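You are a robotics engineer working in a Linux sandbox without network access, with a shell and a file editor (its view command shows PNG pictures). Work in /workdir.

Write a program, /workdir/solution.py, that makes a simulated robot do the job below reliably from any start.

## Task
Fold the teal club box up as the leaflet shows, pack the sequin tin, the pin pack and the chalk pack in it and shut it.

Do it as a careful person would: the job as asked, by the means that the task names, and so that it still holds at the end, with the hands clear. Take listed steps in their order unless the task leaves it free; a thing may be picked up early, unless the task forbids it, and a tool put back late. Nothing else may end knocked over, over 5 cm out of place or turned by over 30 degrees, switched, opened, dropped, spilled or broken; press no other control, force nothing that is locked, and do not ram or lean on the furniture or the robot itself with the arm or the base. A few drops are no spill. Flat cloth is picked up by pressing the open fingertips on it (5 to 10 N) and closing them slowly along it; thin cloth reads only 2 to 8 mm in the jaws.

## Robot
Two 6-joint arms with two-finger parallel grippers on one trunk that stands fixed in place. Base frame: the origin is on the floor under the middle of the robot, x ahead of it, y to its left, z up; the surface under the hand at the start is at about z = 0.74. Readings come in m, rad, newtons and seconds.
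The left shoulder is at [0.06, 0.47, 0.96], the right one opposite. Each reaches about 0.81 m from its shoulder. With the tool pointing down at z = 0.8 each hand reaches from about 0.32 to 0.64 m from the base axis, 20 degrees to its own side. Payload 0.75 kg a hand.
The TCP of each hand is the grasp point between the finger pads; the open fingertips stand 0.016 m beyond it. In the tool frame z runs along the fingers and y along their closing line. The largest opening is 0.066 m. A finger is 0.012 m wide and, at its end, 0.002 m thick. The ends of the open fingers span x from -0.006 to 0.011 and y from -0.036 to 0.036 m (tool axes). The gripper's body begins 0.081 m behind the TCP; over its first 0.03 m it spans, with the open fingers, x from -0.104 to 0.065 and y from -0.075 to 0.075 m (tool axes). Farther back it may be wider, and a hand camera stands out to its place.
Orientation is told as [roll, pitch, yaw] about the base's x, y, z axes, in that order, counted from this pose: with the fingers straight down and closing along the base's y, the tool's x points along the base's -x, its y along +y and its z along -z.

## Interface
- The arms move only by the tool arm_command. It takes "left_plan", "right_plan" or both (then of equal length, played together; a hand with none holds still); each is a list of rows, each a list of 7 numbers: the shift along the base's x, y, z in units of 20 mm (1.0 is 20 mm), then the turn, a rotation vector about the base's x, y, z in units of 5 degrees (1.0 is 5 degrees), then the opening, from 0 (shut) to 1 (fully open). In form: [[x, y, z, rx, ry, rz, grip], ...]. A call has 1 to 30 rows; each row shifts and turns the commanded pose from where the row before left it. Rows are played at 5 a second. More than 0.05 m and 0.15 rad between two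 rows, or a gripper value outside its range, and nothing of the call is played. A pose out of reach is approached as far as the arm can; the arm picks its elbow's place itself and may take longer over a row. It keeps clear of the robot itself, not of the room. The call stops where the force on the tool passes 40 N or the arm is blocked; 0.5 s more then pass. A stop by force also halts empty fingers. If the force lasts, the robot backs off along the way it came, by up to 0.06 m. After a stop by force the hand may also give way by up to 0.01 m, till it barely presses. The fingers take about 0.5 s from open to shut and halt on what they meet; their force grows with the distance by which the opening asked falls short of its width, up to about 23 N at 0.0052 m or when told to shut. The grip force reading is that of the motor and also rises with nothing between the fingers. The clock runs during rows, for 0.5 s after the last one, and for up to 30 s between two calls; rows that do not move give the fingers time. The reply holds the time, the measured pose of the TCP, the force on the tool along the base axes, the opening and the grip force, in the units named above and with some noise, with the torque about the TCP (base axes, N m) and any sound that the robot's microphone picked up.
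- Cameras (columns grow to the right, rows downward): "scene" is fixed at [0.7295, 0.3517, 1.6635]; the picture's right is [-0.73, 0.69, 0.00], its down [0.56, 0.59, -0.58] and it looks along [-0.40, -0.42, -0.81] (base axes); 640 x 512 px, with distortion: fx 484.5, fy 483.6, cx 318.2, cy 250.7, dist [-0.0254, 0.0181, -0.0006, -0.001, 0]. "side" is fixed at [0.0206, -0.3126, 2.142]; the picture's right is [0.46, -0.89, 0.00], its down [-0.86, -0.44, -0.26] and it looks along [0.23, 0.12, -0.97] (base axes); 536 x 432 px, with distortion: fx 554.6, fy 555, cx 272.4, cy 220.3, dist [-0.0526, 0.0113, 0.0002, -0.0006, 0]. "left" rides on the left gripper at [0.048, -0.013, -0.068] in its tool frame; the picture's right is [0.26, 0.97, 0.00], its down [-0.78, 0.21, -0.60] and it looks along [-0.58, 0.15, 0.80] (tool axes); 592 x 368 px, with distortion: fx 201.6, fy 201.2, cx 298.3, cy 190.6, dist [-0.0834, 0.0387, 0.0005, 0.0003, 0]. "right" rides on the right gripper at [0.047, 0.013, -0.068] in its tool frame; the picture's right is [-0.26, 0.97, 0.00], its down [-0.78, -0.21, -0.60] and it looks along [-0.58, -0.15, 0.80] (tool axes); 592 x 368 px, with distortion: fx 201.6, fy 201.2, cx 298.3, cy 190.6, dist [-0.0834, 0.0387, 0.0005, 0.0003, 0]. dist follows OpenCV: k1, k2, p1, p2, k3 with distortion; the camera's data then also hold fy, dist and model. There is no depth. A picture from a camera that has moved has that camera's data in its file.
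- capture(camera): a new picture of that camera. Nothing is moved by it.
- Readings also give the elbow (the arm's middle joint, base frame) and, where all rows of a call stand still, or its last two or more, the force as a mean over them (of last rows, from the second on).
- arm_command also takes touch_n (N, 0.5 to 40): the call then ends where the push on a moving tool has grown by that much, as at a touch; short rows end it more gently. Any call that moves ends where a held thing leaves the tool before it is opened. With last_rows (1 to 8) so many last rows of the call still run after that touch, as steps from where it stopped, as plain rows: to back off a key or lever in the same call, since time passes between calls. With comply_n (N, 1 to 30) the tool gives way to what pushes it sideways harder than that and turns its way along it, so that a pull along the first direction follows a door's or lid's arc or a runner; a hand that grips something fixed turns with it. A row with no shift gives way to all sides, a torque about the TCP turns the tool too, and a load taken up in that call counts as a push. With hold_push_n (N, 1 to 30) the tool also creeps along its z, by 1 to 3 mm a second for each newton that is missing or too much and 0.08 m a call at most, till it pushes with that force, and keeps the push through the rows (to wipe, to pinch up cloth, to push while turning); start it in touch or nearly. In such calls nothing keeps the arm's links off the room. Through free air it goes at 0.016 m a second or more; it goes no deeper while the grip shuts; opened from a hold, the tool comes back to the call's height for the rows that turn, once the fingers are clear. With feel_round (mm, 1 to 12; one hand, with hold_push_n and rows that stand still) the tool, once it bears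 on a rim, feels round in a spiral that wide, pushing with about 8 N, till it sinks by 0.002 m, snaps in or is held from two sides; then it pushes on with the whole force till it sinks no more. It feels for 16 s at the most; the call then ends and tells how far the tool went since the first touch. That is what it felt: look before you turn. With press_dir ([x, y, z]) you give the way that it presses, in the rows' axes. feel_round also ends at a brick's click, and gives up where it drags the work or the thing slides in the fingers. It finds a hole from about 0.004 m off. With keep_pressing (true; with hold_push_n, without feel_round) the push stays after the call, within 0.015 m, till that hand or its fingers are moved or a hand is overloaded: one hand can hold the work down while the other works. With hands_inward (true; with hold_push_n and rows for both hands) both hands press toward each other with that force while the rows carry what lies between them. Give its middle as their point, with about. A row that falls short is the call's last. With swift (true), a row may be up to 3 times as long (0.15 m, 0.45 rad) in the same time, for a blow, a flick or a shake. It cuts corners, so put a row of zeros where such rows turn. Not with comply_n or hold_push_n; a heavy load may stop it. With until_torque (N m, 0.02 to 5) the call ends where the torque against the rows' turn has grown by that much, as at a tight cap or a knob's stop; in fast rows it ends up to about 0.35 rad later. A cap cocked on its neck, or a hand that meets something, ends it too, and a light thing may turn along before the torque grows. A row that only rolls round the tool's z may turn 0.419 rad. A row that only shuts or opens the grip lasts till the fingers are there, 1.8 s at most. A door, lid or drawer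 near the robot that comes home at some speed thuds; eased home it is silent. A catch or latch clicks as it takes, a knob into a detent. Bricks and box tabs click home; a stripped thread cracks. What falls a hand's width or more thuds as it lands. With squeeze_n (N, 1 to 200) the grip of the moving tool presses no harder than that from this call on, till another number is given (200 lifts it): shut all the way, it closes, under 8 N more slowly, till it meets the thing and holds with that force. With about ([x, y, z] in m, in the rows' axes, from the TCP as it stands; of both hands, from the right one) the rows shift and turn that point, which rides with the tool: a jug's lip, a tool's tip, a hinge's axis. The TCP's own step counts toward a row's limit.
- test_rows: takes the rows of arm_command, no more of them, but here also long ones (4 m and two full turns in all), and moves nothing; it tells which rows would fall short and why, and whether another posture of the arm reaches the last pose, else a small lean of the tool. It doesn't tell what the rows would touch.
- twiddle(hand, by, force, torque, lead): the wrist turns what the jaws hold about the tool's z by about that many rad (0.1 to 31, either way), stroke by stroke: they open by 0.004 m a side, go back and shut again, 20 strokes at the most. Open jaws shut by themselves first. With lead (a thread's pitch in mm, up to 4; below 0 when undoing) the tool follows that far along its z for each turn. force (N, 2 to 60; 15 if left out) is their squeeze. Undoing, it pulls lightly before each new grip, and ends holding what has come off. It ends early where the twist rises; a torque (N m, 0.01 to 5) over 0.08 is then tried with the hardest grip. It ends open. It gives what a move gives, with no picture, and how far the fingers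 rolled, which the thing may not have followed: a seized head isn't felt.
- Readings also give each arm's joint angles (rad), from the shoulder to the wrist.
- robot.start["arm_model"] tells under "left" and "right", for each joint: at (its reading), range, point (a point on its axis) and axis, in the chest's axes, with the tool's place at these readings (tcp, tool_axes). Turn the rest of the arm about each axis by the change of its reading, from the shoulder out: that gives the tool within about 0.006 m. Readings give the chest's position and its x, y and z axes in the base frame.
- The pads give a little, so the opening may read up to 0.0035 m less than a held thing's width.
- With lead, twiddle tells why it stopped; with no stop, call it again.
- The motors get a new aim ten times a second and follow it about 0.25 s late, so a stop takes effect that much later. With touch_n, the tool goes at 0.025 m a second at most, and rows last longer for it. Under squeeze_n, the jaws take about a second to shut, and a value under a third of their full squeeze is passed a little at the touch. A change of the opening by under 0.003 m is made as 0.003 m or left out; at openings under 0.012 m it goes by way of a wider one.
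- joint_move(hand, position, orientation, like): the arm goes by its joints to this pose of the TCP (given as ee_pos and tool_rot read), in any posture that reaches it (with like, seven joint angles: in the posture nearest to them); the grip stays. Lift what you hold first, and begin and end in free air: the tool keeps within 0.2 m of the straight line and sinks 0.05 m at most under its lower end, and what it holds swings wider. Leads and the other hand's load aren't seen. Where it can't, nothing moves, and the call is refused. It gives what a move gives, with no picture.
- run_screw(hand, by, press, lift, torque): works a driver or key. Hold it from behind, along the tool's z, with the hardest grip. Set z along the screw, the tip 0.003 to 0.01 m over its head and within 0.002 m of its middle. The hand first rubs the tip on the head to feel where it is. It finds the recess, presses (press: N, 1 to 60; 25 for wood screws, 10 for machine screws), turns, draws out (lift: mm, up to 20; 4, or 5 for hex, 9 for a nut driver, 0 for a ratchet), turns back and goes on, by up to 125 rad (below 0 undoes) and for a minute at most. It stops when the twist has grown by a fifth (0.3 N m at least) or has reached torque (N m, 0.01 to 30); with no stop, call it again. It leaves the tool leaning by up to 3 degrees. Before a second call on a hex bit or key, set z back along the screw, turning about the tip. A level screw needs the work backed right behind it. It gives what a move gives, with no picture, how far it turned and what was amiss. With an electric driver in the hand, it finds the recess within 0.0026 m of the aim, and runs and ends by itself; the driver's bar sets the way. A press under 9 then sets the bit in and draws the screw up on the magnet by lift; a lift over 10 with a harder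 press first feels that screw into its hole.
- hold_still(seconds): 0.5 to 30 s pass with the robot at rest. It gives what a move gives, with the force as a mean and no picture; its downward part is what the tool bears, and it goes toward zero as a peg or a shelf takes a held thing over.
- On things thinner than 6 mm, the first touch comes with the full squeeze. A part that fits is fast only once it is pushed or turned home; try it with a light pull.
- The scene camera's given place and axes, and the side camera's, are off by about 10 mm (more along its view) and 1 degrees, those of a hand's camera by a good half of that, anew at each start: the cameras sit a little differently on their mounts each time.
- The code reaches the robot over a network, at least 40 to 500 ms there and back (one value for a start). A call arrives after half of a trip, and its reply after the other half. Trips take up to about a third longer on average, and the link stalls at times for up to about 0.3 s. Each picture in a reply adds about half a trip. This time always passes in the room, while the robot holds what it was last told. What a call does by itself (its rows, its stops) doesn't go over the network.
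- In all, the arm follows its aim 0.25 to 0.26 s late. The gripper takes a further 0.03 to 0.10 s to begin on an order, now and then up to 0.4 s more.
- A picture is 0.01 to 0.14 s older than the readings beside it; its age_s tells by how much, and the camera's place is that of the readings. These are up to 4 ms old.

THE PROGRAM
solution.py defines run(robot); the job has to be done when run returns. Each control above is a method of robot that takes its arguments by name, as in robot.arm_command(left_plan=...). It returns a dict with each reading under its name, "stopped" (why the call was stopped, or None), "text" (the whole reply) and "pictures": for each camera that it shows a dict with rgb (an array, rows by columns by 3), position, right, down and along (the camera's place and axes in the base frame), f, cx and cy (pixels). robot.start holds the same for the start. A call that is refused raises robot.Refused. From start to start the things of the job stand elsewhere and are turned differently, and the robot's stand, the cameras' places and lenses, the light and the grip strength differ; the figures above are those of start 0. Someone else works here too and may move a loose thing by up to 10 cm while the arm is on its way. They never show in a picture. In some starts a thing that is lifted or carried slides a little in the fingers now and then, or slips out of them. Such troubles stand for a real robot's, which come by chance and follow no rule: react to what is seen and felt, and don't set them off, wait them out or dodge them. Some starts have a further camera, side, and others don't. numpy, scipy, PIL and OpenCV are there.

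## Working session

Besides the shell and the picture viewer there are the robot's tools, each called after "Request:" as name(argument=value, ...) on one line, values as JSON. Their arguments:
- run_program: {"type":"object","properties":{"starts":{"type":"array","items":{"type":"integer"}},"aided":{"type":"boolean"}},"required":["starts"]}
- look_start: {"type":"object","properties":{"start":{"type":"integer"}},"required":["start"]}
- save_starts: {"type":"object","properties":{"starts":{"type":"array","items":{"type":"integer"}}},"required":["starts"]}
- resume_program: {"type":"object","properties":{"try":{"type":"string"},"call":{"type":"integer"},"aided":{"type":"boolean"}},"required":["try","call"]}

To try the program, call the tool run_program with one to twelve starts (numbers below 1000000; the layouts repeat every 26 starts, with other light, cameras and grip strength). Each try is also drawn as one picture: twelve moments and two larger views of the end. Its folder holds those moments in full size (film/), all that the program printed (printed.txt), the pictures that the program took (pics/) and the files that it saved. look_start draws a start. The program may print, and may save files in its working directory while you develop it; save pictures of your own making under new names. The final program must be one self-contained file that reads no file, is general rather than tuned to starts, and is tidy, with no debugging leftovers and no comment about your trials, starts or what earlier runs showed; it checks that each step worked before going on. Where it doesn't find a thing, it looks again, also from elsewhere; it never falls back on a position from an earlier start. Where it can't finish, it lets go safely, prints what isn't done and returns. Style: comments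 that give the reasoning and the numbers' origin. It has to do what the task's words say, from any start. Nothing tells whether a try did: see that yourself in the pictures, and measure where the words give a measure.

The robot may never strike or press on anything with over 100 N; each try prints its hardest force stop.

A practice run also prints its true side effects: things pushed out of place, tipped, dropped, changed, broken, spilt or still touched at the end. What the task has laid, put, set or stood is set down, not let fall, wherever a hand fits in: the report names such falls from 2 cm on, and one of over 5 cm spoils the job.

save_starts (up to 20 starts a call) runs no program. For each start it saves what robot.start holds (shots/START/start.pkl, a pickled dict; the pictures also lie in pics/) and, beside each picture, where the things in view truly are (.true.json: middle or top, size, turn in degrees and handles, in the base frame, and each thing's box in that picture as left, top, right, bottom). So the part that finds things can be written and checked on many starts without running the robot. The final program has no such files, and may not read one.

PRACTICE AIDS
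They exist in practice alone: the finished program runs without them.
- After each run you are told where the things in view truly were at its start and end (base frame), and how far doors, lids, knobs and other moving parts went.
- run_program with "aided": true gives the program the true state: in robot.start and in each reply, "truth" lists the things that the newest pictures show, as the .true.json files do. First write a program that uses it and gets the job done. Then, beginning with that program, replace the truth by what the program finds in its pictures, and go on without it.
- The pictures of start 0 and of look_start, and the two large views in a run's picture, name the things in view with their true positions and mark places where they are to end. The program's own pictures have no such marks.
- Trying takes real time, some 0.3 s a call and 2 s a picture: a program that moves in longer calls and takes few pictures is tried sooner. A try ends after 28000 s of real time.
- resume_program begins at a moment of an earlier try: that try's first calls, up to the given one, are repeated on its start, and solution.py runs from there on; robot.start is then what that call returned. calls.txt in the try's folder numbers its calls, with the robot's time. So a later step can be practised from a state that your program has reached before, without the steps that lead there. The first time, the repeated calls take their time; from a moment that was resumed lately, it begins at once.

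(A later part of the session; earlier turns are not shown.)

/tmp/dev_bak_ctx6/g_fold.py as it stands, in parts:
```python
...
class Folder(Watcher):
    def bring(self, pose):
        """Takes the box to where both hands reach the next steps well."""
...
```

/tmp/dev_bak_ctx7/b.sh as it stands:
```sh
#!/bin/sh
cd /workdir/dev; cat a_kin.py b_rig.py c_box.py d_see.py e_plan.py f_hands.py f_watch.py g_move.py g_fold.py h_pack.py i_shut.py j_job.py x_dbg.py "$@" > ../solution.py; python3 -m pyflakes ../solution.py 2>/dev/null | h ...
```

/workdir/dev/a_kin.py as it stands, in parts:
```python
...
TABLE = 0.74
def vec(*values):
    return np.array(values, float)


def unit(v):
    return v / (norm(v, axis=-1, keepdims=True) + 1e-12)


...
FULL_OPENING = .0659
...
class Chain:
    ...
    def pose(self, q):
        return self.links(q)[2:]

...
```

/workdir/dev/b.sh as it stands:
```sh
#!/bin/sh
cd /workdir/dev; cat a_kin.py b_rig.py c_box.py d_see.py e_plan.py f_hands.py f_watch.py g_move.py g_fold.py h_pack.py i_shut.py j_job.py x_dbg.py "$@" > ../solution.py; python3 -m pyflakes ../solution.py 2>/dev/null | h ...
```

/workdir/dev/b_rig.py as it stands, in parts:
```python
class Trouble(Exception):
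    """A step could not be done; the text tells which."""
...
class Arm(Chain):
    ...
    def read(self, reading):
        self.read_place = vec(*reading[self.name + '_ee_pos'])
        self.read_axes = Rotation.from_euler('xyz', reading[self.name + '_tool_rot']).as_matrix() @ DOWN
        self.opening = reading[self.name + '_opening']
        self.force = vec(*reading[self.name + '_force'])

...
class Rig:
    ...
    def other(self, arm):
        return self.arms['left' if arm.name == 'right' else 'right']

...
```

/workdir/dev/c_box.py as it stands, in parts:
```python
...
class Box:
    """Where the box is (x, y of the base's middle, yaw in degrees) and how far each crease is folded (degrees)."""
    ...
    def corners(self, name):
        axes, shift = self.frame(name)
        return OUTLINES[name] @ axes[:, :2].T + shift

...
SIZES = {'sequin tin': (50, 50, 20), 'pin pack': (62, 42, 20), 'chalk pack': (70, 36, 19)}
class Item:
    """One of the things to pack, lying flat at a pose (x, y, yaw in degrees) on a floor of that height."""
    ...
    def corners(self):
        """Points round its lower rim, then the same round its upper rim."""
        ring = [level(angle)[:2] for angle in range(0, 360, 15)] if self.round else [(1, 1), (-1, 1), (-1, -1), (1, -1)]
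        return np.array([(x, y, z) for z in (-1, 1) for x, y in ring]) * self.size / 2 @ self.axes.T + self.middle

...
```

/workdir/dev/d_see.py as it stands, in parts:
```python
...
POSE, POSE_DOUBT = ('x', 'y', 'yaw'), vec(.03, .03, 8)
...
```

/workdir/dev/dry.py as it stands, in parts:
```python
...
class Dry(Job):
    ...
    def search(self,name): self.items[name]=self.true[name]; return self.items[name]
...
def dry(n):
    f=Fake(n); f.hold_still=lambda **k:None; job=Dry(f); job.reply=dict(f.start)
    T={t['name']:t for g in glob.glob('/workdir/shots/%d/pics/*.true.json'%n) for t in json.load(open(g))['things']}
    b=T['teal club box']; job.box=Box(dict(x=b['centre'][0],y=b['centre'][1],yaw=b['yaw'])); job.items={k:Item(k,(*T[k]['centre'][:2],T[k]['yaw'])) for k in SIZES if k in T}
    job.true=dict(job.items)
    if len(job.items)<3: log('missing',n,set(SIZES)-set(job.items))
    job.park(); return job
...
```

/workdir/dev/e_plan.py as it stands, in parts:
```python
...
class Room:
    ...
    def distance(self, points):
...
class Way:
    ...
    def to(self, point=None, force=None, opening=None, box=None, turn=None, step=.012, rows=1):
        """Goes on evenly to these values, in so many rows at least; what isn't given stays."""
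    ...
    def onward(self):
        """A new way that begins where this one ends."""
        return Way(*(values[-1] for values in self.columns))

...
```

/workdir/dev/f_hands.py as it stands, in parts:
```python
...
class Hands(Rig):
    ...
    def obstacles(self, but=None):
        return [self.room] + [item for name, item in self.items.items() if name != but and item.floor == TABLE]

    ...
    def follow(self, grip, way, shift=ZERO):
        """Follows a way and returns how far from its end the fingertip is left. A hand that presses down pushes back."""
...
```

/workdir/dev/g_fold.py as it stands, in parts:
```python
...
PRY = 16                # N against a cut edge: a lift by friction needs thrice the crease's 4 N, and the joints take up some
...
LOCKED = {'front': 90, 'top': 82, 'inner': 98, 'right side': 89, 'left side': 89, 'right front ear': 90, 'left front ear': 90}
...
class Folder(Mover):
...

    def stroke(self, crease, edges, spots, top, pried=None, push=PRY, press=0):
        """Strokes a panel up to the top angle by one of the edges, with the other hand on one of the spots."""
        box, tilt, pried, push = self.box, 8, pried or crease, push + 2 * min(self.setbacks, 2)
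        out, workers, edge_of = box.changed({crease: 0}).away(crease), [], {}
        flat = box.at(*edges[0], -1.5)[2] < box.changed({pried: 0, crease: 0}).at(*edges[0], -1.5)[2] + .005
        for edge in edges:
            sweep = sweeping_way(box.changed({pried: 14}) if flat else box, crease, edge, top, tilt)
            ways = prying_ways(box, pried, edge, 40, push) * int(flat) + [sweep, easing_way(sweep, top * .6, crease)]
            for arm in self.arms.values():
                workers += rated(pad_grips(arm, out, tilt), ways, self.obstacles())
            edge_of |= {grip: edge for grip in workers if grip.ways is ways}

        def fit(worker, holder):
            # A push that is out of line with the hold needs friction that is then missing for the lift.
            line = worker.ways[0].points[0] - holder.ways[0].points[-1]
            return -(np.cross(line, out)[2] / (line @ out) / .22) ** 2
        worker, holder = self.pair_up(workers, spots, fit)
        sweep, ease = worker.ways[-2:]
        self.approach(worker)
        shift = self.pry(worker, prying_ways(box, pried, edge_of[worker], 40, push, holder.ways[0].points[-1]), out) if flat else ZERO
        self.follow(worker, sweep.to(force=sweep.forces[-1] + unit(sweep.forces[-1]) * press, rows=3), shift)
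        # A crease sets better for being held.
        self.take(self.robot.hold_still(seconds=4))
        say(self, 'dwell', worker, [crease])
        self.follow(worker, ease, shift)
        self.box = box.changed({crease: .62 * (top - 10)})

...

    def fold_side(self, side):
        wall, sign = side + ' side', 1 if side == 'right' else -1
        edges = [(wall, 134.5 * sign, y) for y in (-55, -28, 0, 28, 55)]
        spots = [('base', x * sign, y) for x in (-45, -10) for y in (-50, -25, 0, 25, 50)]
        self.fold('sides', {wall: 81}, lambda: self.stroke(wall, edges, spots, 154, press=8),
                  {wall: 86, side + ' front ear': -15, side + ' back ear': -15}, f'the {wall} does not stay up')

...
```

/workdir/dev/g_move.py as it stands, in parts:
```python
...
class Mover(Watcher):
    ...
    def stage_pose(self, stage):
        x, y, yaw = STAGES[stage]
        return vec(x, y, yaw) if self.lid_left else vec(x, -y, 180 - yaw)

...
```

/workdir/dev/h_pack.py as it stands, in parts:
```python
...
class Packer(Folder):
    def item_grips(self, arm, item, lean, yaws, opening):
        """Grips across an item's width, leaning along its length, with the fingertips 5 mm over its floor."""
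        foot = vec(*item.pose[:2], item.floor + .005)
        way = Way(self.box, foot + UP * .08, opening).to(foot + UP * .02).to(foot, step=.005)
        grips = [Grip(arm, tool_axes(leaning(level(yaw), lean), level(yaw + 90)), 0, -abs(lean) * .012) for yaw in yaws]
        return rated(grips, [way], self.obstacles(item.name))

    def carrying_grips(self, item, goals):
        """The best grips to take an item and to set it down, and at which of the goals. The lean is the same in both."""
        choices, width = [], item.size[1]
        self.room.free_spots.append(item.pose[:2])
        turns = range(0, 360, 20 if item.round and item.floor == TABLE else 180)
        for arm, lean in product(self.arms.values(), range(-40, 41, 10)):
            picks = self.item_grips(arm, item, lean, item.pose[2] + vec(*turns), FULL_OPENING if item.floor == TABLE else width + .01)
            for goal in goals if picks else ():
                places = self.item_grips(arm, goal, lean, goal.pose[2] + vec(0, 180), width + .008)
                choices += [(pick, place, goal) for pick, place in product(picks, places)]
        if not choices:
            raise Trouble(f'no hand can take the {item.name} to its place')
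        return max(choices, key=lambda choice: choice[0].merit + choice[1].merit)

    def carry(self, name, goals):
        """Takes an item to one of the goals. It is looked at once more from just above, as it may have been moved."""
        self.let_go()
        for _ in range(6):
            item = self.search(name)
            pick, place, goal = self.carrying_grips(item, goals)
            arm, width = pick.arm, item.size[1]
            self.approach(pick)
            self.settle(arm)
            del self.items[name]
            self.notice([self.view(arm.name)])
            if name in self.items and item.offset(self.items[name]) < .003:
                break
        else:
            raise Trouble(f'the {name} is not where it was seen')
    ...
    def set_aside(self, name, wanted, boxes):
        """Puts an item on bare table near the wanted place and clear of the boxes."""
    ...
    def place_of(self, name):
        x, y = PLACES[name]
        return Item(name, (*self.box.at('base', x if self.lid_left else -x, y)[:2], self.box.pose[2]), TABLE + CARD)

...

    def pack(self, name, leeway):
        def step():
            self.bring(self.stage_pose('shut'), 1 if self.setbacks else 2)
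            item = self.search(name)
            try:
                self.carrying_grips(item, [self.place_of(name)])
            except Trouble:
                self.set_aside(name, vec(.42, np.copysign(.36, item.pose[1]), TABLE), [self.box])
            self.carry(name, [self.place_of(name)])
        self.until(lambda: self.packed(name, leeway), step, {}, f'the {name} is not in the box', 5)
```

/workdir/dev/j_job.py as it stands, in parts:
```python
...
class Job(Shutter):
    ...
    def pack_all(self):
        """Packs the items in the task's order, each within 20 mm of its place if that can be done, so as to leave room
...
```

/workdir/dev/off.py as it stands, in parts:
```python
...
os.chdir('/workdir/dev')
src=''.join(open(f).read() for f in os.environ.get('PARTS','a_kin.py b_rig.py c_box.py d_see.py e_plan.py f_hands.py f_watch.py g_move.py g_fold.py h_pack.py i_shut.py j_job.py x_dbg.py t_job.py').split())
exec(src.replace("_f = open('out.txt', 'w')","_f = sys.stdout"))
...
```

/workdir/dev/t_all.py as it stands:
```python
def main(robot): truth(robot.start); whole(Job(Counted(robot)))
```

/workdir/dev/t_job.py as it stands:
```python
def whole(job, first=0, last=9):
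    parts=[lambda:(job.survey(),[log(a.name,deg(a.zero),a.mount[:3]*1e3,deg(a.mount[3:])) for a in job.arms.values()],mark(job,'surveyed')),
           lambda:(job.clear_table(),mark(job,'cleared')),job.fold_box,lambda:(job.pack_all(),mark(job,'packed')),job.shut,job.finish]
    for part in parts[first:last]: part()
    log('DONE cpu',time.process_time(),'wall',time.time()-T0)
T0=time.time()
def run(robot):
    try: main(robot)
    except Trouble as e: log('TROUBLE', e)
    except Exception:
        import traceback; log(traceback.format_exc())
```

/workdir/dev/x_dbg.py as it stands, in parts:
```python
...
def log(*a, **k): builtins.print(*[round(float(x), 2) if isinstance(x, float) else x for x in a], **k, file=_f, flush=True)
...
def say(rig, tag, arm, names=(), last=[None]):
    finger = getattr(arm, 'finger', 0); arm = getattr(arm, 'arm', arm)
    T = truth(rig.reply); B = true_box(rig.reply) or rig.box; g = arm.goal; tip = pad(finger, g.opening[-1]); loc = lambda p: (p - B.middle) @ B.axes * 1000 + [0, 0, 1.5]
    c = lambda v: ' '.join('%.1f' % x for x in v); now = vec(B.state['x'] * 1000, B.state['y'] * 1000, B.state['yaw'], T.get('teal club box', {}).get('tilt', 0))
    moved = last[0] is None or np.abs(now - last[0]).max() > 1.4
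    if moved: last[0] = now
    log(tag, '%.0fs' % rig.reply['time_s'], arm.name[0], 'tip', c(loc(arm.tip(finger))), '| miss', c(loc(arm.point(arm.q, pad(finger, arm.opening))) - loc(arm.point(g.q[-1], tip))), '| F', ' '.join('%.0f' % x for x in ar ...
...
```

```bash
cd /workdir/dev; cp g_fold.py old/g_fold_077.py; cp h_pack.py old/h_pack_077.py
python3 - <<'E'
s=open('g_fold.py').read()
s=s.replace('''    def stroke(self, crease, edges, spots, top, pried=None, push=PRY, press=0):
        """Strokes a panel up to the top angle by one of the edges, with the other hand on one of the spots."""''','''    def stroke(self, crease, edges, spots, top, pried=None, push=PRY, presses=()):
        """Strokes a panel up to the top angle by one of the edges, with the other hand on one of the spots. While it
        falls short of that angle, the fingertip presses on with these further forces."""''')
s=s.replace('''        self.follow(worker, sweep.to(force=sweep.forces[-1] + unit(sweep.forces[-1]) * press, rows=3), shift)
''','''        miss, force = self.follow(worker, sweep.to(rows=3), shift), sweep.forces[-1]
        for press in presses:
            if miss @ unit(force) < 0:
                miss = self.follow(worker, sweep.to(force=force + unit(force) * press).onward().to(rows=3), shift)
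                say(self, 'pressed %d' % press, worker, [crease])
''')
s=s.replace('''    def fold_side(self, side):
''','''    def fold_side(self, side):
        """Past 145 degrees the ears bear on the blank and resist; but only a wall that has been to 154 comes to rest upright."""
''')
s=s.replace("self.stroke(wall, edges, spots, 154, press=8)","self.stroke(wall, edges, spots, 154, presses=(6, 10, 14, 18))")
s=s.replace("{wall: 86, side + ' front ear'","{wall: 88, side + ' front ear'")
open('g_fold.py','w').write(s)
s=open('h_pack.py').read()
s=s.replace('''        """The best grips to take an item and to set it down, and at which of the goals. The lean is the same in both."""''','''        """The best grips, if any, to take an item and to set it down, and at which of the goals. The lean is the same in both."""''')
s=s.replace('''        if not choices:
            raise Trouble(f'no hand can take the {item.name} to its place')
        return max(choices, key=lambda choice: choice[0].merit + choice[1].merit)
''','''        return max(choices, key=lambda choice: choice[0].merit + choice[1].merit, default=None)
''')
s=s.replace('''            pick, place, goal = self.carrying_grips(item, goals)
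''','''            choice = self.carrying_grips(item, goals)
            if not choice:
                raise Trouble(f'no hand can take the {name} to its place')
            pick, place, goal = choice
''')
s=s.replace('''    def pack(self, name, leeway):
        def step():
            self.bring(self.stage_pose('shut'), 1 if self.setbacks else 2)
            item = self.search(name)
            try:
                self.carrying_grips(item, [self.place_of(name)])
            except Trouble:
                self.set_aside(name, vec(.42, np.copysign(.36, item.pose[1]), TABLE), [self.box])
            self.carry(name, [self.place_of(name)])
''','''    def make_handy(self, item):
        """Takes an item to a spot from which a hand can carry it into the box. If someone has put it where the fingers
        can't get at it, then its neighbour is taken away first, or else the box is moved off for the while."""
        box, side = self.box, np.sign(item.pose[1] - self.box.pose[1])
        handy = vec(.42, .36 * side, TABLE)
        if item.floor == TABLE and not self.carrying_grips(item, [item]):
            neighbours = [other for other in self.obstacles(item.name)[1:] if other.distance(item.corners()).min() < .03
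                          and self.carrying_grips(other, [other])]
            if neighbours:
                self.set_aside(neighbours[0].name, handy, [box])
            else:
                self.bring(box.pose - vec(0, .13 * side, 0))
        self.set_aside(item.name, handy, [box, self.box])
        self.bring(box.pose, 2)

    def pack(self, name, leeway):
        def step():
            self.bring(self.stage_pose('shut'), 1 if self.setbacks else 2)
            if not self.carrying_grips(self.search(name), [self.place_of(name)]):
                self.make_handy(self.items[name])
            self.carry(name, [self.place_of(name)])
''')
open('h_pack.py','w').write(s)
E
grep -n "def play" -A42 b_rig.py; grep -n "def trace" -A22 a_kin.py b_rig.py | head -60
```

```text
134:    def play(self, paths):
135-        """Plays the arms' paths together and tells whether they ran to their end."""
136-        length = max(map(len, paths.values()))
137-        plans = {arm: arm.rows(path.held(length - len(path))) for arm, path in paths.items()}
138-        # A row may go 0.05 m and 0.15 rad, which is 2.5 and 1.72 in its units; longer ones are split.
139-        parts = np.ceil(np.max([np.maximum(norm(p[:, :3], axis=1) / 2.45, norm(p[:, 3:6], axis=1) / 1.68)
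140-                                for p in plans.values()] + [np.ones(length)], axis=0)).astype(int)
141-        plans = {arm: np.repeat(np.c_[p[:, :6] / parts[:, None], p[:, 6]], parts, axis=0) for arm, p in plans.items()}
142-        for first in range(0, parts.sum(), 30):
143-            if not self.command({arm: plan[first:first + 30].tolist() for arm, plan in plans.items()}):
144-                for arm in self.arms.values():
145-                    arm.aim, arm.aim_doubt = (arm.read_place, arm.read_axes), vec(1, 1)
146-                    arm.goal = Path(arm.q, arm.goal.opening)
147-                return False
148-        return True
149-
150-    def jaws(self, arm, opening, **options):
151-        """Opens or shuts the jaws with the arm at rest."""
152-        row = [0] * 6 + [min(opening / FULL_OPENING, 1)]
153-        self.command({arm: [row, row]}, **options)
154-        arm.goal = Path(arm.goal.q, opening, arm.goal.torque)
155-
156-    def settle(self, arm, within=.6 * MM, tries=3):
157-        """Brings an arm that is in free air onto its goal."""
158-        for _ in range(tries):
159-            miss = arm.goal.q[-1] - arm.q
160-            if norm(arm.point(arm.goal.q[-1]) - arm.point(arm.q)) < within:
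161-                break
162-            # A joint that has to turn back must cross its dead band first.
163-            back = (np.abs(miss) > rad(.06)) & (miss * arm.heading < 0)
164-            arm.heading = np.where(back, np.sign(miss), arm.heading)
165-            arm.trim = arm.trim + np.where(back, -.3, .8) * miss
166-            self.play({arm: arm.goal})
167-
168-
169-def swing(first, last, opening, pace=1.):
170-    """The path straight through joint space; at pace 1 a row turns no joint by more than 0.09 rad, the wrist's roll by
171-    0.14 rad."""
172-    rows = np.ceil((np.abs(last - first) / vec(.08, .08, .09, .14, .12, .14)).max() / pace) + 1
173-    share = np.arange(1, rows + 1)[:, None] / rows
174-    return Path(first + (last - first) * share, opening)
b_rig.py:72:    def trace(self, points, axes, opening, force=ZERO, finger=0):
b_rig.py-73-        """The path on which a fingertip passes the points and pushes with that force."""
b_rig.py-74-        points = np.atleast_2d(points)
b_rig.py-75-        q = self.postures(points, np.broadcast_to(axes, (len(points), 3, 3)), opening, finger)
b_rig.py-76-        return Path(q, opening, self.torques(q, force, pad(finger, opening)))
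b_rig.py-77-
b_rig.py-78-    def tip(self, finger=0):
b_rig.py-79-        """Where a fingertip's lowest corner is now."""
b_rig.py-80-        return self.point(self.q, pad(finger, self.opening)) - np.abs(self.pose(self.q)[1][2, :2]) @ TIP_HALF * UP
b_rig.py-81-
b_rig.py-82-    def rows(self, path):
b_rig.py-83-        """The rows of arm_command for a path. Each joint is aimed past its goal by its sag, its friction and the
b_rig.py-84-        twist that the wanted torque takes."""
b_rig.py-85-        aims = []
b_rig.py-86-        for q, change, torque, weight in zip(path.q, np.diff(np.r_[self.goal.q, path.q], axis=0), path.torque,
b_rig.py-87-                                             self.weight(path.q)):
b_rig.py-88-            # In a joint that stands still the friction fades, and the lead against it would turn into a push.
b_rig.py-89-            fading = .3 if torque.any() and np.abs(change).max() < 1e-5 else 1
b_rig.py-90-            self.heading = np.clip(self.heading * fading + change / rad(.08), -1, 1)
b_rig.py-91-            aims.append(q + torque / STIFFNESS + self.heading * (DEAD_BAND + LOAD_BAND * np.abs(weight)) - SAG * weight)
b_rig.py-92-        places, axes = self.pose(aims - self.zero + self.trim)
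b_rig.py-93-        places, axes = np.r_[[self.aim[0]], places], np.r_[[self.aim[1]], axes]
b_rig.py-94-        self.aim, self.goal = (places[-1], axes[-1]), path[-1:]
```

```bash
cd /workdir/dev; cat off.py | head -20; cat > d2.py <<'E'
src=open('/workdir/dev/dry.py').read().split("if __name__")[0]; exec(src)
n=int(sys.argv[1])
for pose in eval(sys.argv[2]):
    job=dry(n); left=job.lid_left
    st=dict(zip(POSE,job.stage_pose('shut')))|LOCKED|{'right back ear':93,'left back ear':93,'back':34,'lid':5,'flap':56,'left wing':87,'right wing':87}
    job.box=Box(st); job.true={k:job.place_of(k) for k in SIZES}
    for k,p in pose.items(): job.true[k]=Item(k,p)
    job.items=dict(job.true); log('CASE',pose)
    try: job.pack_all(); log('OK')
    except Trouble as e: log('TROUBLE',e)
E
timeout 550 python3 d2.py 25 "[{'chalk pack':(.375,.246,-1)},{'chalk pack':(.42,.20,60)},{'chalk pack':(.40,.36,0),'pin pack':(.40,.405,0)},{'chalk pack':(.42,-.125,0)},{'sequin tin':(.52,.0,0)}]" 2>&1 | tail -50; cat out.txt | tail -60
```

```text
import os,sys,pickle
os.chdir('/workdir/dev')
src=''.join(open(f).read() for f in os.environ.get('PARTS','a_kin.py b_rig.py c_box.py d_see.py e_plan.py f_hands.py f_watch.py g_move.py g_fold.py h_pack.py i_shut.py j_job.py x_dbg.py t_job.py').split())
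exec(src.replace("_f = open('out.txt', 'w')","_f = sys.stdout"))
class Fake:
    Refused=Exception
    def __init__(s,n=23): s.start=pickle.load(open('/workdir/shots/%d/start.pkl'%n,'rb'))
def load(run,name):
    u = _U(open('/workdir/runs/%s/%s.ckpt' % (run, name), 'rb')); u.robot = Counted(Fake()); u.robot.n, T, job = u.load(); TRUTH.update(T); return job
def desc(g):
    z=g.axes[:,2]; p=g.ways[0].points[-1]; q=g.path(g.ways[0]).q[-1]; away=deg(np.arctan2(*(p-g.arm.shoulder)[1::-1]))
    return '%s tilt %.0f head %.0f up_tool %s merit %.2f q %s'%(g.arm.name,deg(np.arccos(-z[2])),deg(np.arctan2(z[1],z[0]))-away,np.round(g.axes[2],2).tolist(),g.merit,deg(q))
def why(g,ways,bare=FINGERS):
    arm=g.arm
    for i,way in enumerate(ways):
        for box,point,opening,force,turn in way.samples():
            q=arm.postures(point,spin(turn)@g.axes,opening,g.finger); b=arm.balls(q,opening); d=np.where(bare,1,box.distance(b)-BALL_RADII); r=bench_gap(b)
            print(i,(point-box.middle)@box.axes*1000,'q',deg(q),'room %.2f'%joint_room(q),'box %.0f@%d'%(d.min()*1e3,d.argmin()),'room %.0f@%d'%(r.min()*1e3,r.argmin()))
box [ 400. -135.    3.] {}
SETBACK no hand can take the chalk pack to its place
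box [ 400. -135.    3.] {}
box [400.  -5.   3.] {}
box [ 400. -135.    3.] {}
SETBACK no hand can take the chalk pack to its place
box [ 400. -135.    3.] {}
box [400.  -5.   3.] {}
box [ 400. -135.    3.] {}
SETBACK no hand can take the chalk pack to its place
box [ 400. -135.    3.] {}
box [400.  -5.   3.] {}
box [ 400. -135.    3.] {}
SETBACK no hand can take the chalk pack to its place
box [ 400. -135.    3.] {}
box [400.  -5.   3.] {}
box [ 400. -135.    3.] {}
SETBACK no hand can take the chalk pack to its place
box [ 400. -135.    3.] {}
box [400.  -5.   3.] {}
place left sequin tin [360.9  15.    3. ]
box [400.  -5.   3.] {}
box [ 400. -135.    3.] {}
SETBACK no hand can take the pin pack to its place
box [ 400. -135.    3.] {}
box [400.  -5.   3.] {}
box [ 400. -135.    3.] {}
SETBACK no hand can take the pin pack to its place
box [ 400. -135.    3.] {}
box [400.  -5.   3.] {}
box [ 400. -135.    3.] {}
SETBACK no hand can take the pin pack to its place
box [ 400. -135.    3.] {}
box [400.  -5.   3.] {}
box [ 400. -135.    3.] {}
SETBACK no hand can take the pin pack to its place
box [ 400. -135.    3.] {}
box [400.  -5.   3.] {}
box [ 400. -135.    3.] {}
SETBACK no hand can take the pin pack to its place
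box [ 400. -135.    3.] {}
TROUBLE the pin pack is not in the box
CASE {'chalk pack': (0.42, -0.125, 0)}
place right chalk pack [401.5 -33.    3. ]
box [400.  -5.   3.] {}
OK
CASE {'sequin tin': (0.52, 0.0, 0)}
place left sequin tin [360.9  15.    3. ]
box [400.  -5.   3.] {}
OK
```

```bash
cd /workdir/dev; timeout 550 python3 d2.py 25 "[{'chalk pack':(.375,.246,-1)},{'chalk pack':(.42,.20,60)},{'chalk pack':(.40,.36,0),'pin pack':(.40,.42,0)}]" 2>&1 | uniq | head -40
```

```text
CASE {'chalk pack': (0.375, 0.246, -1)}
box [ 400. -135.    3.] {}
place left chalk pack [420. 360.   0.]
box [400.  -5.   3.] {}
place left chalk pack [401.5 -33.    3. ]
box [400.  -5.   3.] {}
OK
CASE {'chalk pack': (0.42, 0.2, 60)}
box [ 400. -135.    3.] {}
place left chalk pack [420. 360.   0.]
box [400.  -5.   3.] {}
place left chalk pack [401.5 -33.    3. ]
box [400.  -5.   3.] {}
OK
CASE {'chalk pack': (0.4, 0.36, 0), 'pin pack': (0.4, 0.42, 0)}
box [ 400. -135.    3.] {}
SETBACK no hand can take the pin pack to its place
box [ 400. -135.    3.] {}
box [400.  -5.   3.] {}
box [ 400. -135.    3.] {}
SETBACK no hand can take the pin pack to its place
box [ 400. -135.    3.] {}
box [400.  -5.   3.] {}
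box [ 400. -135.    3.] {}
SETBACK no hand can take the pin pack to its place
box [ 400. -135.    3.] {}
box [400.  -5.   3.] {}
box [ 400. -135.    3.] {}
SETBACK no hand can take the pin pack to its place
box [ 400. -135.    3.] {}
box [400.  -5.   3.] {}
box [ 400. -135.    3.] {}
SETBACK no hand can take the pin pack to its place
box [ 400. -135.    3.] {}
box [400.  -5.   3.] {}
box [ 400. -135.    3.] {}
SETBACK no hand can take the chalk pack to its place
box [ 400. -135.    3.] {}
box [400.  -5.   3.] {}
box [ 400. -135.    3.] {}
```

```bash
cd /workdir/dev; python3 - <<'E'
s=open('h_pack.py').read()
s=s.replace('''            picks = self.item_grips(arm, item, lean, item.pose[2] + vec(*turns), FULL_OPENING if item.floor == TABLE else width + .01)
''','''            picks = (item.floor == TABLE and self.item_grips(arm, item, lean, yaws, FULL_OPENING)
                     or self.item_grips(arm, item, lean, yaws, width + .01))
''')
s=s.replace('''        turns = range(0, 360, 20 if item.round and item.floor == TABLE else 180)
''','''        yaws = item.pose[2] + np.arange(0, 360, 20 if item.round and item.floor == TABLE else 180)
''')
open('h_pack.py','w').write(s)
E
timeout 550 python3 d2.py 25 "[{'chalk pack':(.375,.246,-1)},{'chalk pack':(.40,.36,0),'pin pack':(.40,.42,0)}]" 2>&1 | uniq | head -24; ./b.sh t_job.py t_all.py; : > queue.txt
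```

```text
CASE {'chalk pack': (0.375, 0.246, -1)}
box [ 400. -135.    3.] {}
place left chalk pack [420. 360.   0.]
box [400.  -5.   3.] {}
place left chalk pack [401.5 -33.    3. ]
box [400.  -5.   3.] {}
OK
CASE {'chalk pack': (0.4, 0.36, 0), 'pin pack': (0.4, 0.42, 0)}
place left pin pack [431.6  22.7   3. ]
box [400.  -5.   3.] {}
place left chalk pack [401.5 -33.    3. ]
box [400.  -5.   3.] {}
OK
```

Request:
run_program(starts=[122,129,135,136,137,138,139,140,141,142,143,145], aided=true)

```text
start 122: the program ran to its end; ended at 1563 s after 670 calls; force stops 0; side effects: none; picture: runs/078_start122/film.png
truly, at the start (base frame, m): teal club box middle [0.384, -0.129, 0.741], turned -34.0 degrees; sequin tin middle [0.358, -0.469, 0.75], turned 83.0 degrees; teal club box inside top [0.385, -0.128, 0.743], turned -34.0 degrees; pin pack middle [0.577, -0.511, 0.75], turned 0.0 degrees; chalk pack middle [0.432, 0.224, 0.749], turned 64.0 degrees; teal club box right front ear middle [0.415, -0.281, 0.741], turned to -0.0 degrees (shut 90.0, open 0.0); teal club box inner wall middle [0.294, -0.262, 0.741], turned to 0.0 degrees (shut 90.0, open 0.0); teal club box wall top middle [0.309, -0.239, 0.741], turned to -0.0 degrees (shut 90.0, open 0.0); teal club box front wall middle [0.325, -0.217, 0.741], turned to -0.0 degrees (shut 90.0, open 0.0); teal club box left back ear middle [0.353, 0.02, 0.741], turned to 0.0 degrees (shut 90.0, open 0.0); teal club box left side middle [0.293, -0.067, 0.741], turned to 0.0 degrees (shut 90.0, open 0.0); teal club box right side middle [0.476, -0.192, 0.741], turned to 0.0 degrees (shut 90.0, open 0.0); teal club box back wall middle [0.444, -0.042, 0.741], turned to -0.0 degrees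 (shut 90.0, open 0.0); teal club box left lid wing middle [0.42, 0.1, 0.741], turned to 0.0 degrees (shut 90.0, open 0.0); teal club box left front ear middle [0.232, -0.156, 0.741], turned to -0.0 degrees (shut 90.0, open 0.0); teal club box lid middle [0.501, 0.041, 0.741], turned to 0.0 degrees (shut 90.0, open 0.0)
truly, at the end (base frame, m): teal club box middle [0.41, -0.013, 0.741], turned 3.0 degrees; sequin tin middle [0.368, 0.0, 0.753], turned -176.0 degrees; teal club box inside top [0.41, -0.012, 0.743], turned 3.0 degrees; pin pack middle [0.44, 0.008, 0.753], turned 2.0 degrees; chalk pack middle [0.408, -0.048, 0.752], turned -177.0 degrees; teal club box lid flap middle [0.402, 0.157, 0.93], turned to 59.5 degrees (shut 90.0, open 0.0); teal club box right lid wing middle [0.486, 0.124, 0.855], turned to 89.2 degrees (shut 90.0, open 0.0); teal club box lid middle [0.403, 0.135, 0.844], turned to 20.4 degrees (shut 90.0, open 0.0); teal club box left lid wing middle [0.317, 0.117, 0.855], turned to 75.1 degrees (shut 90.0, open 0.0); teal club box wall top middle [0.414, -0.092, 0.79], turned to 80.8 degrees (shut 90.0, open 0.0); teal club box inner wall middle [0.413, -0.088, 0.767], turned to 98.2 degrees (shut 90.0, open 0.0); teal club box front wall middle [0.414, -0.095, 0.766], turned to 89.5 degrees (shut 90.0, open 0.0); teal club box right front ear middle [0.47, -0.089, 0.765], turned to 89.6 degrees (shut 90.0, open 0.0); teal club box right back ear middle [0.465, 0.066, 0.765], turned to 93.8 degrees (shut 90.0, open 0.0); teal club box back wall middle [0.406, 0.086, 0.758], turned to 44.4 degrees (shut 90.0, open 0.0); teal club box left front ear middle [0.356, -0.094, 0.766], turned to 89.8 degrees (shut 90.0, open 0.0)
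truly, parts that move: teal club box right front ear turns from 90 (shut) to 0 (open) degrees: -0 at the start, -78.1 to 138.8 on the way, 89.6 at the end; teal club box inner wall turns from 90 (shut) to 0 (open) degrees: 0 at the start, -0.1 to 109.7 on the way, 98.2 at the end; teal club box wall top turns from 90 (shut) to 0 (open) degrees: -0 at the start, -0 to 98 on the way, 80.8 at the end; teal club box front wall turns from 90 (shut) to 0 (open) degrees: -0 at the start, -0 to 91.7 on the way, 89.5 at the end; teal club box left back ear turns from 90 (shut) to 0 (open) degrees: 0 at the start, -74.9 to 161.2 on the way, 90.3 at the end; teal club box left side turns from 90 (shut) to 0 (open) degrees: 0 at the start, 0 to 159.7 on the way, 88.7 at the end; teal club box right side turns from 90 (shut) to 0 (open) degrees: 0 at the start, 0 to 160.7 on the way, 91.5 at the end; teal club box back wall turns from 90 (shut) to 0 (open) degrees: -0 at the start, -1.1 to 91.1 on the way, 44.4 at the end

start 129: the program ran to its end; ended at 1729 s after 633 calls; force stops 0; side effects: none; picture: runs/078_start129/film.png
truly, at the start (base frame, m): teal club box middle [0.446, -0.134, 0.741], turned -8.0 degrees; sequin tin middle [0.51, -0.388, 0.75], turned 45.0 degrees; teal club box inside top [0.446, -0.132, 0.743], turned -8.0 degrees; pin pack middle [0.412, -0.476, 0.75], turned 164.0 degrees; chalk pack middle [0.398, 0.255, 0.749], turned 94.0 degrees; teal club box left back ear middle [0.351, -0.014, 0.741], turned to 0.0 degrees (shut 90.0, open 0.0); teal club box left lid wing middle [0.376, 0.088, 0.741], turned to 0.0 degrees (shut 90.0, open 0.0); teal club box left side middle [0.336, -0.118, 0.741], turned to 0.0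 degrees (shut 90.0, open 0.0); teal club box inner wall middle [0.423, -0.292, 0.741], turned to 0.0 degrees (shut 90.0, open 0.0); teal club box back wall middle [0.461, -0.029, 0.741], turned to -0.0 degrees (shut 90.0, open 0.0); teal club box wall top middle [0.427, -0.265, 0.741], turned to -0.0 degrees (shut 90.0, open 0.0); teal club box left front ear middle [0.321, -0.224, 0.741], turned to -0.0 degrees (shut 90.0, open 0.0); teal club box front wall middle [0.431, -0.238, 0.741], turned to -0.0 degrees (shut 90.0, open 0.0); teal club box lid middle [0.475, 0.071, 0.741], turned to 0.0 degrees (shut 90.0, open 0.0); teal club box right front ear middle [0.54, -0.256, 0.741], turned to -0.0 degrees (shut 90.0, open 0.0); teal club box lid flap middle [0.488, 0.166, 0.741], turned to 0.0 degrees (shut 90.0, open 0.0)
truly, at the end (base frame, m): teal club box middle [0.403, -0.005, 0.741], turned 3.0 degrees; sequin tin middle [0.362, 0.012, 0.753], turned -178.0 degrees; teal club box inside top [0.403, -0.004, 0.743], turned 3.0 degrees; pin pack middle [0.43, 0.02, 0.753], turned 4.0 degrees; chalk pack middle [0.409, -0.036, 0.752], turned 3.0 degrees; white lead middle [0.48, 0.503, 0.743]; white plug middle [0.459, 0.599, 0.746], turned 0.0 degrees; teal club box wall top middle [0.408, -0.084, 0.79], turned to 80.2 degrees (shut 90.0, open 0.0); teal club box left front ear middle [0.351, -0.087, 0.765], turned to 89.6 degrees (shut 90.0, open 0.0); teal club box front wall middle [0.408, -0.087, 0.766], turned to 89.5 degrees (shut 90.0, open 0.0); teal club box inner wall middle [0.408, -0.08, 0.767], turned to 98.9 degrees (shut 90.0, open 0.0); teal club box back wall middle [0.399, 0.077, 0.766], turned to 87.5 degrees (shut 90.0, open 0.0); teal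 club box left back ear middle [0.34, 0.07, 0.765], turned to 89.5 degrees (shut 90.0, open 0.0); teal club box lid flap middle [0.407, -0.075, 0.763], turned to 84.8 degrees (shut 90.0, open 0.0); teal club box right front ear middle [0.464, -0.081, 0.765], turned to 89.6 degrees (shut 90.0, open 0.0); teal club box right back ear middle [0.458, 0.076, 0.765], turned to 89.5 degrees (shut 90.0, open 0.0)
truly, parts that move: teal club box left back ear turns from 90 (shut) to 0 (open) degrees: 0 at the start, -74.5 to 146.9 on the way, 89.5 at the end; teal club box left lid wing turns from 90 (shut) to 0 (open) degrees: 0 at the start, -0.1 to 152 on the way, 88.7 at the end; teal club box left side turns from 90 (shut) to 0 (open) degrees: 0 at the start, 0 to 159.6 on the way, 91.4 at the end; teal club box inner wall turns from 90 (shut) to 0 (open) degrees: 0 at the start, 0 to 109.9 on the way, 98.9 at the end; teal club box back wall turns from 90 (shut) to 0 (open) degrees: -0 at the start, -1.2 to 90.5 on the way, 87.5 at the end; teal club box wall top turns from 90 (shut) to 0 (open) degrees: -0 at the start, -0 to 97.6 on the way, 80.2 at the end; teal club box left front ear turns from 90 (shut) to 0 (open) degrees: -0 at the start, -74.6 to 134.6 on the way, 89.6 at the end; teal club box front wall turns from 90 (shut) to 0 (open) degrees: -0 at the start, -0 to 91.4 on the way, 89.5 at the end

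start 135: the program ran to its end; ended at 1834 s after 708 calls; force stops 0; side effects: none; picture: runs/078_start135/film.png
truly, at the start (base frame, m): teal club box middle [0.478, -0.164, 0.741], turned 26.0 degrees; sequin tin middle [0.373, -0.367, 0.75], turned 102.0 degrees; teal club box inside top [0.477, -0.163, 0.743], turned 26.0 degrees; pin pack middle [0.564, -0.432, 0.75], turned -138.0 degrees; chalk pack middle [0.56, 0.28, 0.749], turned -95.0 degrees; teal club box lid middle [0.389, 0.022, 0.741], turned to -0.0 degrees (shut 90.0, open 0.0); teal club box left lid wing middle [0.297, -0.019, 0.741], turned to 0.0 degrees (shut 90.0, open 0.0); teal club box lid flap middle [0.347, 0.108, 0.741], turned to 0.0 degrees (shut 90.0, open 0.0); teal club box back wall middle [0.432, -0.069, 0.741], turned to -0.0 degrees (shut 90.0, open 0.0); teal club box left back ear middle [0.333, -0.117, 0.741], turned to 0.0 degrees (shut 90.0, open 0.0); teal club box right lid wing middle [0.478, 0.068, 0.741], turned to 0.0 degrees (shut 90.0, open 0.0); teal club box left front ear middle [0.425, -0.309, 0.741], turned to -0.0 degrees (shut 90.0, open 0.0); teal club box right back ear middle [0.532, -0.021, 0.741], turned to 0.0 degrees (shut 90.0, open 0.0); teal club box wall top middle [0.536, -0.284, 0.741], turned to -0.0 degrees (shut 90.0, open 0.0); teal club box front wall middle [0.524, -0.259, 0.741], turned to -0.0 degrees (shut 90.0, open 0.0); teal club box inner wall middle [0.548, -0.308, 0.741], turned to 0.0 degrees (shut 90.0, open 0.0)
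truly, at the end (base frame, m): teal club box middle [0.41, -0.01, 0.741], turned 1.0 degrees; sequin tin middle [0.368, 0.009, 0.753], turned -178.0 degrees; teal club box inside top [0.41, -0.008, 0.743], turned 1.0 degrees; pin pack middle [0.444, 0.016, 0.753], turned 180.0 degrees; chalk pack middle [0.413, -0.043, 0.752], turned 0.0 degrees; teal club box lid flap middle [0.409, 0.16, 0.93], turned to 60.6 degrees (shut 90.0, open 0.0); teal club box right lid wing middle [0.491, 0.124, 0.855], turned to 89.2 degrees (shut 90.0, open 0.0); teal club box lid middle [0.409, 0.139, 0.845], turned to 20.5 degrees (shut 90.0, open 0.0); teal club box left lid wing middle [0.322, 0.123, 0.855], turned to 74.8 degrees (shut 90.0, open 0.0); teal club box wall top middle [0.411, -0.088, 0.79], turned to 80.5 degrees (shut 90.0, open 0.0); teal club box inner wall middle [0.411, -0.085, 0.767], turned to 98.6 degrees (shut 90.0, open 0.0); teal club box right front ear middle [0.468, -0.088, 0.765], turned to 89.6 degrees (shut 90.0, open 0.0); teal club box front wall middle [0.411, -0.092, 0.766], turned to 89.5 degrees (shut 90.0, open 0.0); teal club box right back ear middle [0.468, 0.067, 0.765], turned to 93.2 degrees (shut 90.0, open 0.0); teal club box back wall middle [0.409, 0.089, 0.758], turned to 44.4 degrees (shut 90.0, open 0.0); teal club box left front ear middle [0.353, -0.089, 0.766], turned to 89.6 degrees (shut 90.0, open 0.0)
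truly, parts that move: teal club box lid turns from 90 (shut) to 0 (open) degrees: -0 at the start, -0.1 to 42 on the way, 20.5 at the end; teal club box left lid wing turns from 90 (shut) to 0 (open) degrees: 0 at the start, -0.3 to 148.4 on the way, 74.8 at the end; teal club box lid flap turns from 90 (shut) to 0 (open) degrees: 0 at the start, 0 to 118.2 on the way, 60.6 at the end; teal club box back wall turns from 90 (shut) to 0 (open) degrees: -0 at the start, -1.1 to 91.2 on the way, 44.4 at the end; teal club box left back ear turns from 90 (shut) to 0 (open) degrees: 0 at the start, -74.1 to 159.5 on the way, 89.6 at the end; teal club box right lid wing turns from 90 (shut) to 0 (open) degrees: 0 at the start, 0 to 152.8 on the way, 89.2 at the end; teal club box left front ear turns from 90 (shut) to 0 (open) degrees: -0 at the start, -74.2 to 136 on the way, 89.6 at the end; teal club box right back ear turns from 90 (shut) to 0 (open) degrees: 0 at the start, -77.4 to 161.5 on the way, 93.2 at the end

start 136: the program ran to its end; ended at 156 s after 77 calls; force stops 0; side effects: none; picture: runs/078_start136/film.png
truly, at the start (base frame, m): teal club box middle [0.354, -0.23, 0.741], turned 9.0 degrees; sequin tin middle [0.244, -0.599, 0.75], turned -111.0 degrees; teal club box inside top [0.354, -0.229, 0.743], turned 9.0 degrees; pin pack middle [0.48, -0.476, 0.75], turned -53.0 degrees; chalk pack middle [0.343, 0.277, 0.749], turned -100.0 degrees; teal club box lid middle [0.321, -0.027, 0.741], turned to 0.0 degrees (shut 90.0, open 0.0); teal club box right lid wing middle [0.42, -0.007, 0.741], turned to 0.0 degrees (shut 90.0, open 0.0); teal club box lid flap middle [0.305, 0.068, 0.741], turned to 0.0 degrees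 (shut 90.0, open 0.0); teal club box back wall middle [0.337, -0.126, 0.741], turned to -0.0 degrees (shut 90.0, open 0.0); teal club box left lid wing middle [0.221, -0.04, 0.741], turned to 0.0 degrees (shut 90.0, open 0.0); teal club box right back ear middle [0.446, -0.108, 0.741], turned to 0.0 degrees (shut 90.0, open 0.0); teal club box inner wall middle [0.381, -0.388, 0.741], turned to 0.0 degrees (shut 90.0, open 0.0); teal club box wall top middle [0.376, -0.362, 0.741], turned to -0.0 degrees (shut 90.0, open 0.0); teal club box left front ear middle [0.263, -0.354, 0.741], turned to -0.0 degrees (shut 90.0, open 0.0); teal club box front wall middle [0.372, -0.335, 0.741], turned to -0.0 degrees (shut 90.0, open 0.0); teal club box left back ear middle [0.228, -0.144, 0.741], turned to 0.0 degrees (shut 90.0, open 0.0)
truly, at the end (base frame, m): teal club box middle [0.354, -0.23, 0.741], turned 9.0 degrees; sequin tin middle [0.244, -0.599, 0.75], turned -111.0 degrees; teal club box inside top [0.354, -0.229, 0.743], turned 9.0 degrees; pin pack middle [0.48, -0.476, 0.75], turned -53.0 degrees; chalk pack middle [0.343, 0.277, 0.749], turned -100.0 degrees; teal club box inner wall middle [0.381, -0.388, 0.741], turned to 0.0 degrees (shut 90.0, open 0.0); white lead middle [0.33, 0.453, 0.743]; teal club box wall top middle [0.376, -0.362, 0.741], turned to -0.0 degrees (shut 90.0, open 0.0); teal club box front wall middle [0.372, -0.335, 0.741], turned to -0.0 degrees (shut 90.0, open 0.0); teal club box left front ear middle [0.263, -0.354, 0.741], turned to -0.0 degrees (shut 90.0, open 0.0); white plug middle [0.351, 0.549, 0.746], turned 0.0 degrees; white plug middle [0.309, 0.549, 0.746], turned 0.0 degrees; teal club box right front ear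 middle [0.481, -0.318, 0.741], turned to -0.0 degrees (shut 90.0, open 0.0); teal club box left side middle [0.245, -0.248, 0.741], turned to 0.0 degrees (shut 90.0, open 0.0); teal club box right side middle [0.464, -0.212, 0.741], turned to 0.0 degrees (shut 90.0, open 0.0); teal club box back wall middle [0.337, -0.126, 0.741], turned to -0.0 degrees (shut 90.0, open 0.0)
truly, parts that move: teal club box lid turns from 90 (shut) to 0 (open) degrees: 0 at the start, 0 to 0 on the way, 0 at the end; teal club box right lid wing turns from 90 (shut) to 0 (open) degrees: 0 at the start, 0 to 0 on the way, 0 at the end; teal club box lid flap turns from 90 (shut) to 0 (open) degrees: 0 at the start, 0 to 0 on the way, 0 at the end; teal club box back wall turns from 90 (shut) to 0 (open) degrees: -0 at the start, -0 to -0 on the way, -0 at the end; teal club box left lid wing turns from 90 (shut) to 0 (open) degrees: 0 at the start, 0 to 0 on the way, 0 at the end; teal club box right back ear turns from 90 (shut) to 0 (open) degrees: 0 at the start, 0 to 0 on the way, 0 at the end; teal club box inner wall turns from 90 (shut) to 0 (open) degrees: 0 at the start, 0 to 0 on the way, 0 at the end; teal club box wall top turns from 90 (shut) to 0 (open) degrees: -0 at the start, -0 to -0 on the way, -0 at the end

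start 137: the program ran to its end; ended at 1576 s after 569 calls; force stops 0; side effects: none; picture: runs/078_start137/film.png
truly, at the start (base frame, m): teal club box middle [0.445, -0.173, 0.741], turned 13.0 degrees; sequin tin middle [0.477, -0.425, 0.75], turned -114.0 degrees; teal club box inside top [0.444, -0.171, 0.743], turned 13.0 degrees; pin pack middle [0.299, -0.409, 0.75], turned -139.0 degrees; chalk pack middle [0.424, 0.232, 0.749], turned 143.0 degrees; teal club box inner wall middle [0.482, -0.329, 0.741], turned to 0.0 degrees (shut 90.0, open 0.0); teal club box left lid wing middle [0.298, 0.007, 0.741], turned to 0.0 degrees (shut 90.0, open 0.0); teal club box wall top middle [0.476, -0.302, 0.741], turned to -0.0 degrees (shut 90.0, open 0.0); teal club box left front ear middle [0.362, -0.303, 0.741], turned to -0.0 degrees (shut 90.0, open 0.0); teal club box front wall middle [0.469, -0.276, 0.741], turned to -0.0 degrees (shut 90.0, open 0.0); teal club box lid middle [0.397, 0.028, 0.741], turned to 0.0 degrees (shut 90.0, open 0.0); teal club box left back ear middle [0.313, -0.096, 0.741], turned to 0.0 degrees (shut 90.0, open 0.0); teal club box lid flap middle [0.374, 0.121, 0.741], turned to 0.0 degrees (shut 90.0, open 0.0); teal club box back wall middle [0.42, -0.07, 0.741], turned to -0.0 degrees (shut 90.0, open 0.0); teal club box right front ear middle [0.577, -0.252, 0.741], turned to -0.0 degrees (shut 90.0, open 0.0); teal club box left side middle [0.337, -0.199, 0.741], turned to 0.0 degrees (shut 90.0, open 0.0)
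truly, at the end (base frame, m): teal club box middle [0.409, -0.013, 0.741], turned 3.0 degrees; sequin tin middle [0.369, 0.006, 0.753], turned 2.0 degrees; teal club box inside top [0.409, -0.011, 0.743], turned 3.0 degrees; pin pack middle [0.439, 0.012, 0.753], turned 1.0 degrees; chalk pack middle [0.408, -0.044, 0.752], turned 2.0 degrees; teal club box lid flap middle [0.401, 0.162, 0.928], turned to 58.2 degrees (shut 90.0, open 0.0); teal club box wall top middle [0.413, -0.091, 0.79], turned to 80.7 degrees (shut 90.0, open 0.0); teal club box left lid wing middle [0.319, 0.119, 0.855], turned to 82.3 degrees (shut 90.0, open 0.0); teal club box inner wall middle [0.413, -0.088, 0.767], turned to 98.3 degrees (shut 90.0, open 0.0); teal club box lid middle [0.402, 0.138, 0.844], turned to 18.3 degrees (shut 90.0, open 0.0); teal club box front wall middle [0.413, -0.095, 0.766], turned to 89.4 degrees (shut 90.0, open 0.0); teal club box right lid wing middle [0.485, 0.126, 0.855], turned to 91.1 degrees (shut 90.0, open 0.0); teal club box right side middle [0.498, -0.009, 0.766], turned to 84.9 degrees (shut 90.0, open 0.0); teal club box left front ear middle [0.356, -0.094, 0.765], turned to 89.6 degrees (shut 90.0, open 0.0); teal club box right front ear middle [0.528, -0.099, 0.763], turned to -63.2 degrees (shut 90.0, open 0.0); teal club box left side middle [0.323, -0.017, 0.766], turned to 91.0 degrees (shut 90.0, open 0.0)
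truly, parts that move: teal club box inner wall turns from 90 (shut) to 0 (open) degrees: 0 at the start, -1.2 to 109.7 on the way, 98.3 at the end; teal club box left lid wing turns from 90 (shut) to 0 (open) degrees: 0 at the start, 0 to 147.9 on the way, 82.3 at the end; teal club box wall top turns from 90 (shut) to 0 (open) degrees: -0 at the start, -0 to 98.3 on the way, 80.7 at the end; teal club box left front ear turns from 90 (shut) to 0 (open) degrees: -0 at the start, -73.6 to 139.4 on the way, 89.6 at the end; teal club box front wall turns from 90 (shut) to 0 (open) degrees: -0 at the start, -0 to 90.5 on the way, 89.4 at the end; teal club box lid turns from 90 (shut) to 0 (open) degrees: 0 at the start, -0.2 to 40.9 on the way, 18.3 at the end; teal club box left back ear turns from 90 (shut) to 0 (open) degrees: 0 at the start, -73.5 to 162.7 on the way, 92.4 at the end; teal club box lid flap turns from 90 (shut) to 0 (open) degrees: 0 at the start, 0 to 119.7 on the way, 58.2 at the end

start 138: the program ran to its end; ended at 1640 s after 564 calls; force stops 0; side effects: none; picture: runs/078_start138/film.png
truly, at the start (base frame, m): teal club box middle [0.466, -0.147, 0.741], turned -7.0 degrees; sequin tin middle [0.49, -0.496, 0.75], turned -100.0 degrees; teal club box inside top [0.466, -0.145, 0.743], turned -7.0 degrees; pin pack middle [0.622, -0.356, 0.75], turned -166.0 degrees; chalk pack middle [0.445, 0.272, 0.749], turned -140.0 degrees; teal club box left back ear middle [0.37, -0.029, 0.741], turned to 0.0 degrees (shut 90.0, open 0.0); teal club box left lid wing middle [0.393, 0.073, 0.741], turned to 0.0 degrees (shut 90.0, open 0.0); teal club box left side middle [0.356, -0.133, 0.741], turned to 0.0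 degrees (shut 90.0, open 0.0); teal club box back wall middle [0.48, -0.042, 0.741], turned to -0.0 degrees (shut 90.0, open 0.0); teal club box lid middle [0.493, 0.057, 0.741], turned to 0.0 degrees (shut 90.0, open 0.0); teal club box lid flap middle [0.505, 0.153, 0.741], turned to 0.0 degrees (shut 90.0, open 0.0); teal club box left front ear middle [0.343, -0.239, 0.741], turned to -0.0 degrees (shut 90.0, open 0.0); teal club box inner wall middle [0.446, -0.306, 0.741], turned to 0.0 degrees (shut 90.0, open 0.0); teal club box wall top middle [0.449, -0.279, 0.741], turned to -0.0 degrees (shut 90.0, open 0.0); teal club box right back ear middle [0.589, -0.057, 0.741], turned to 0.0 degrees (shut 90.0, open 0.0); teal club box right lid wing middle [0.593, 0.048, 0.741], turned to 0.0 degrees (shut 90.0, open 0.0)
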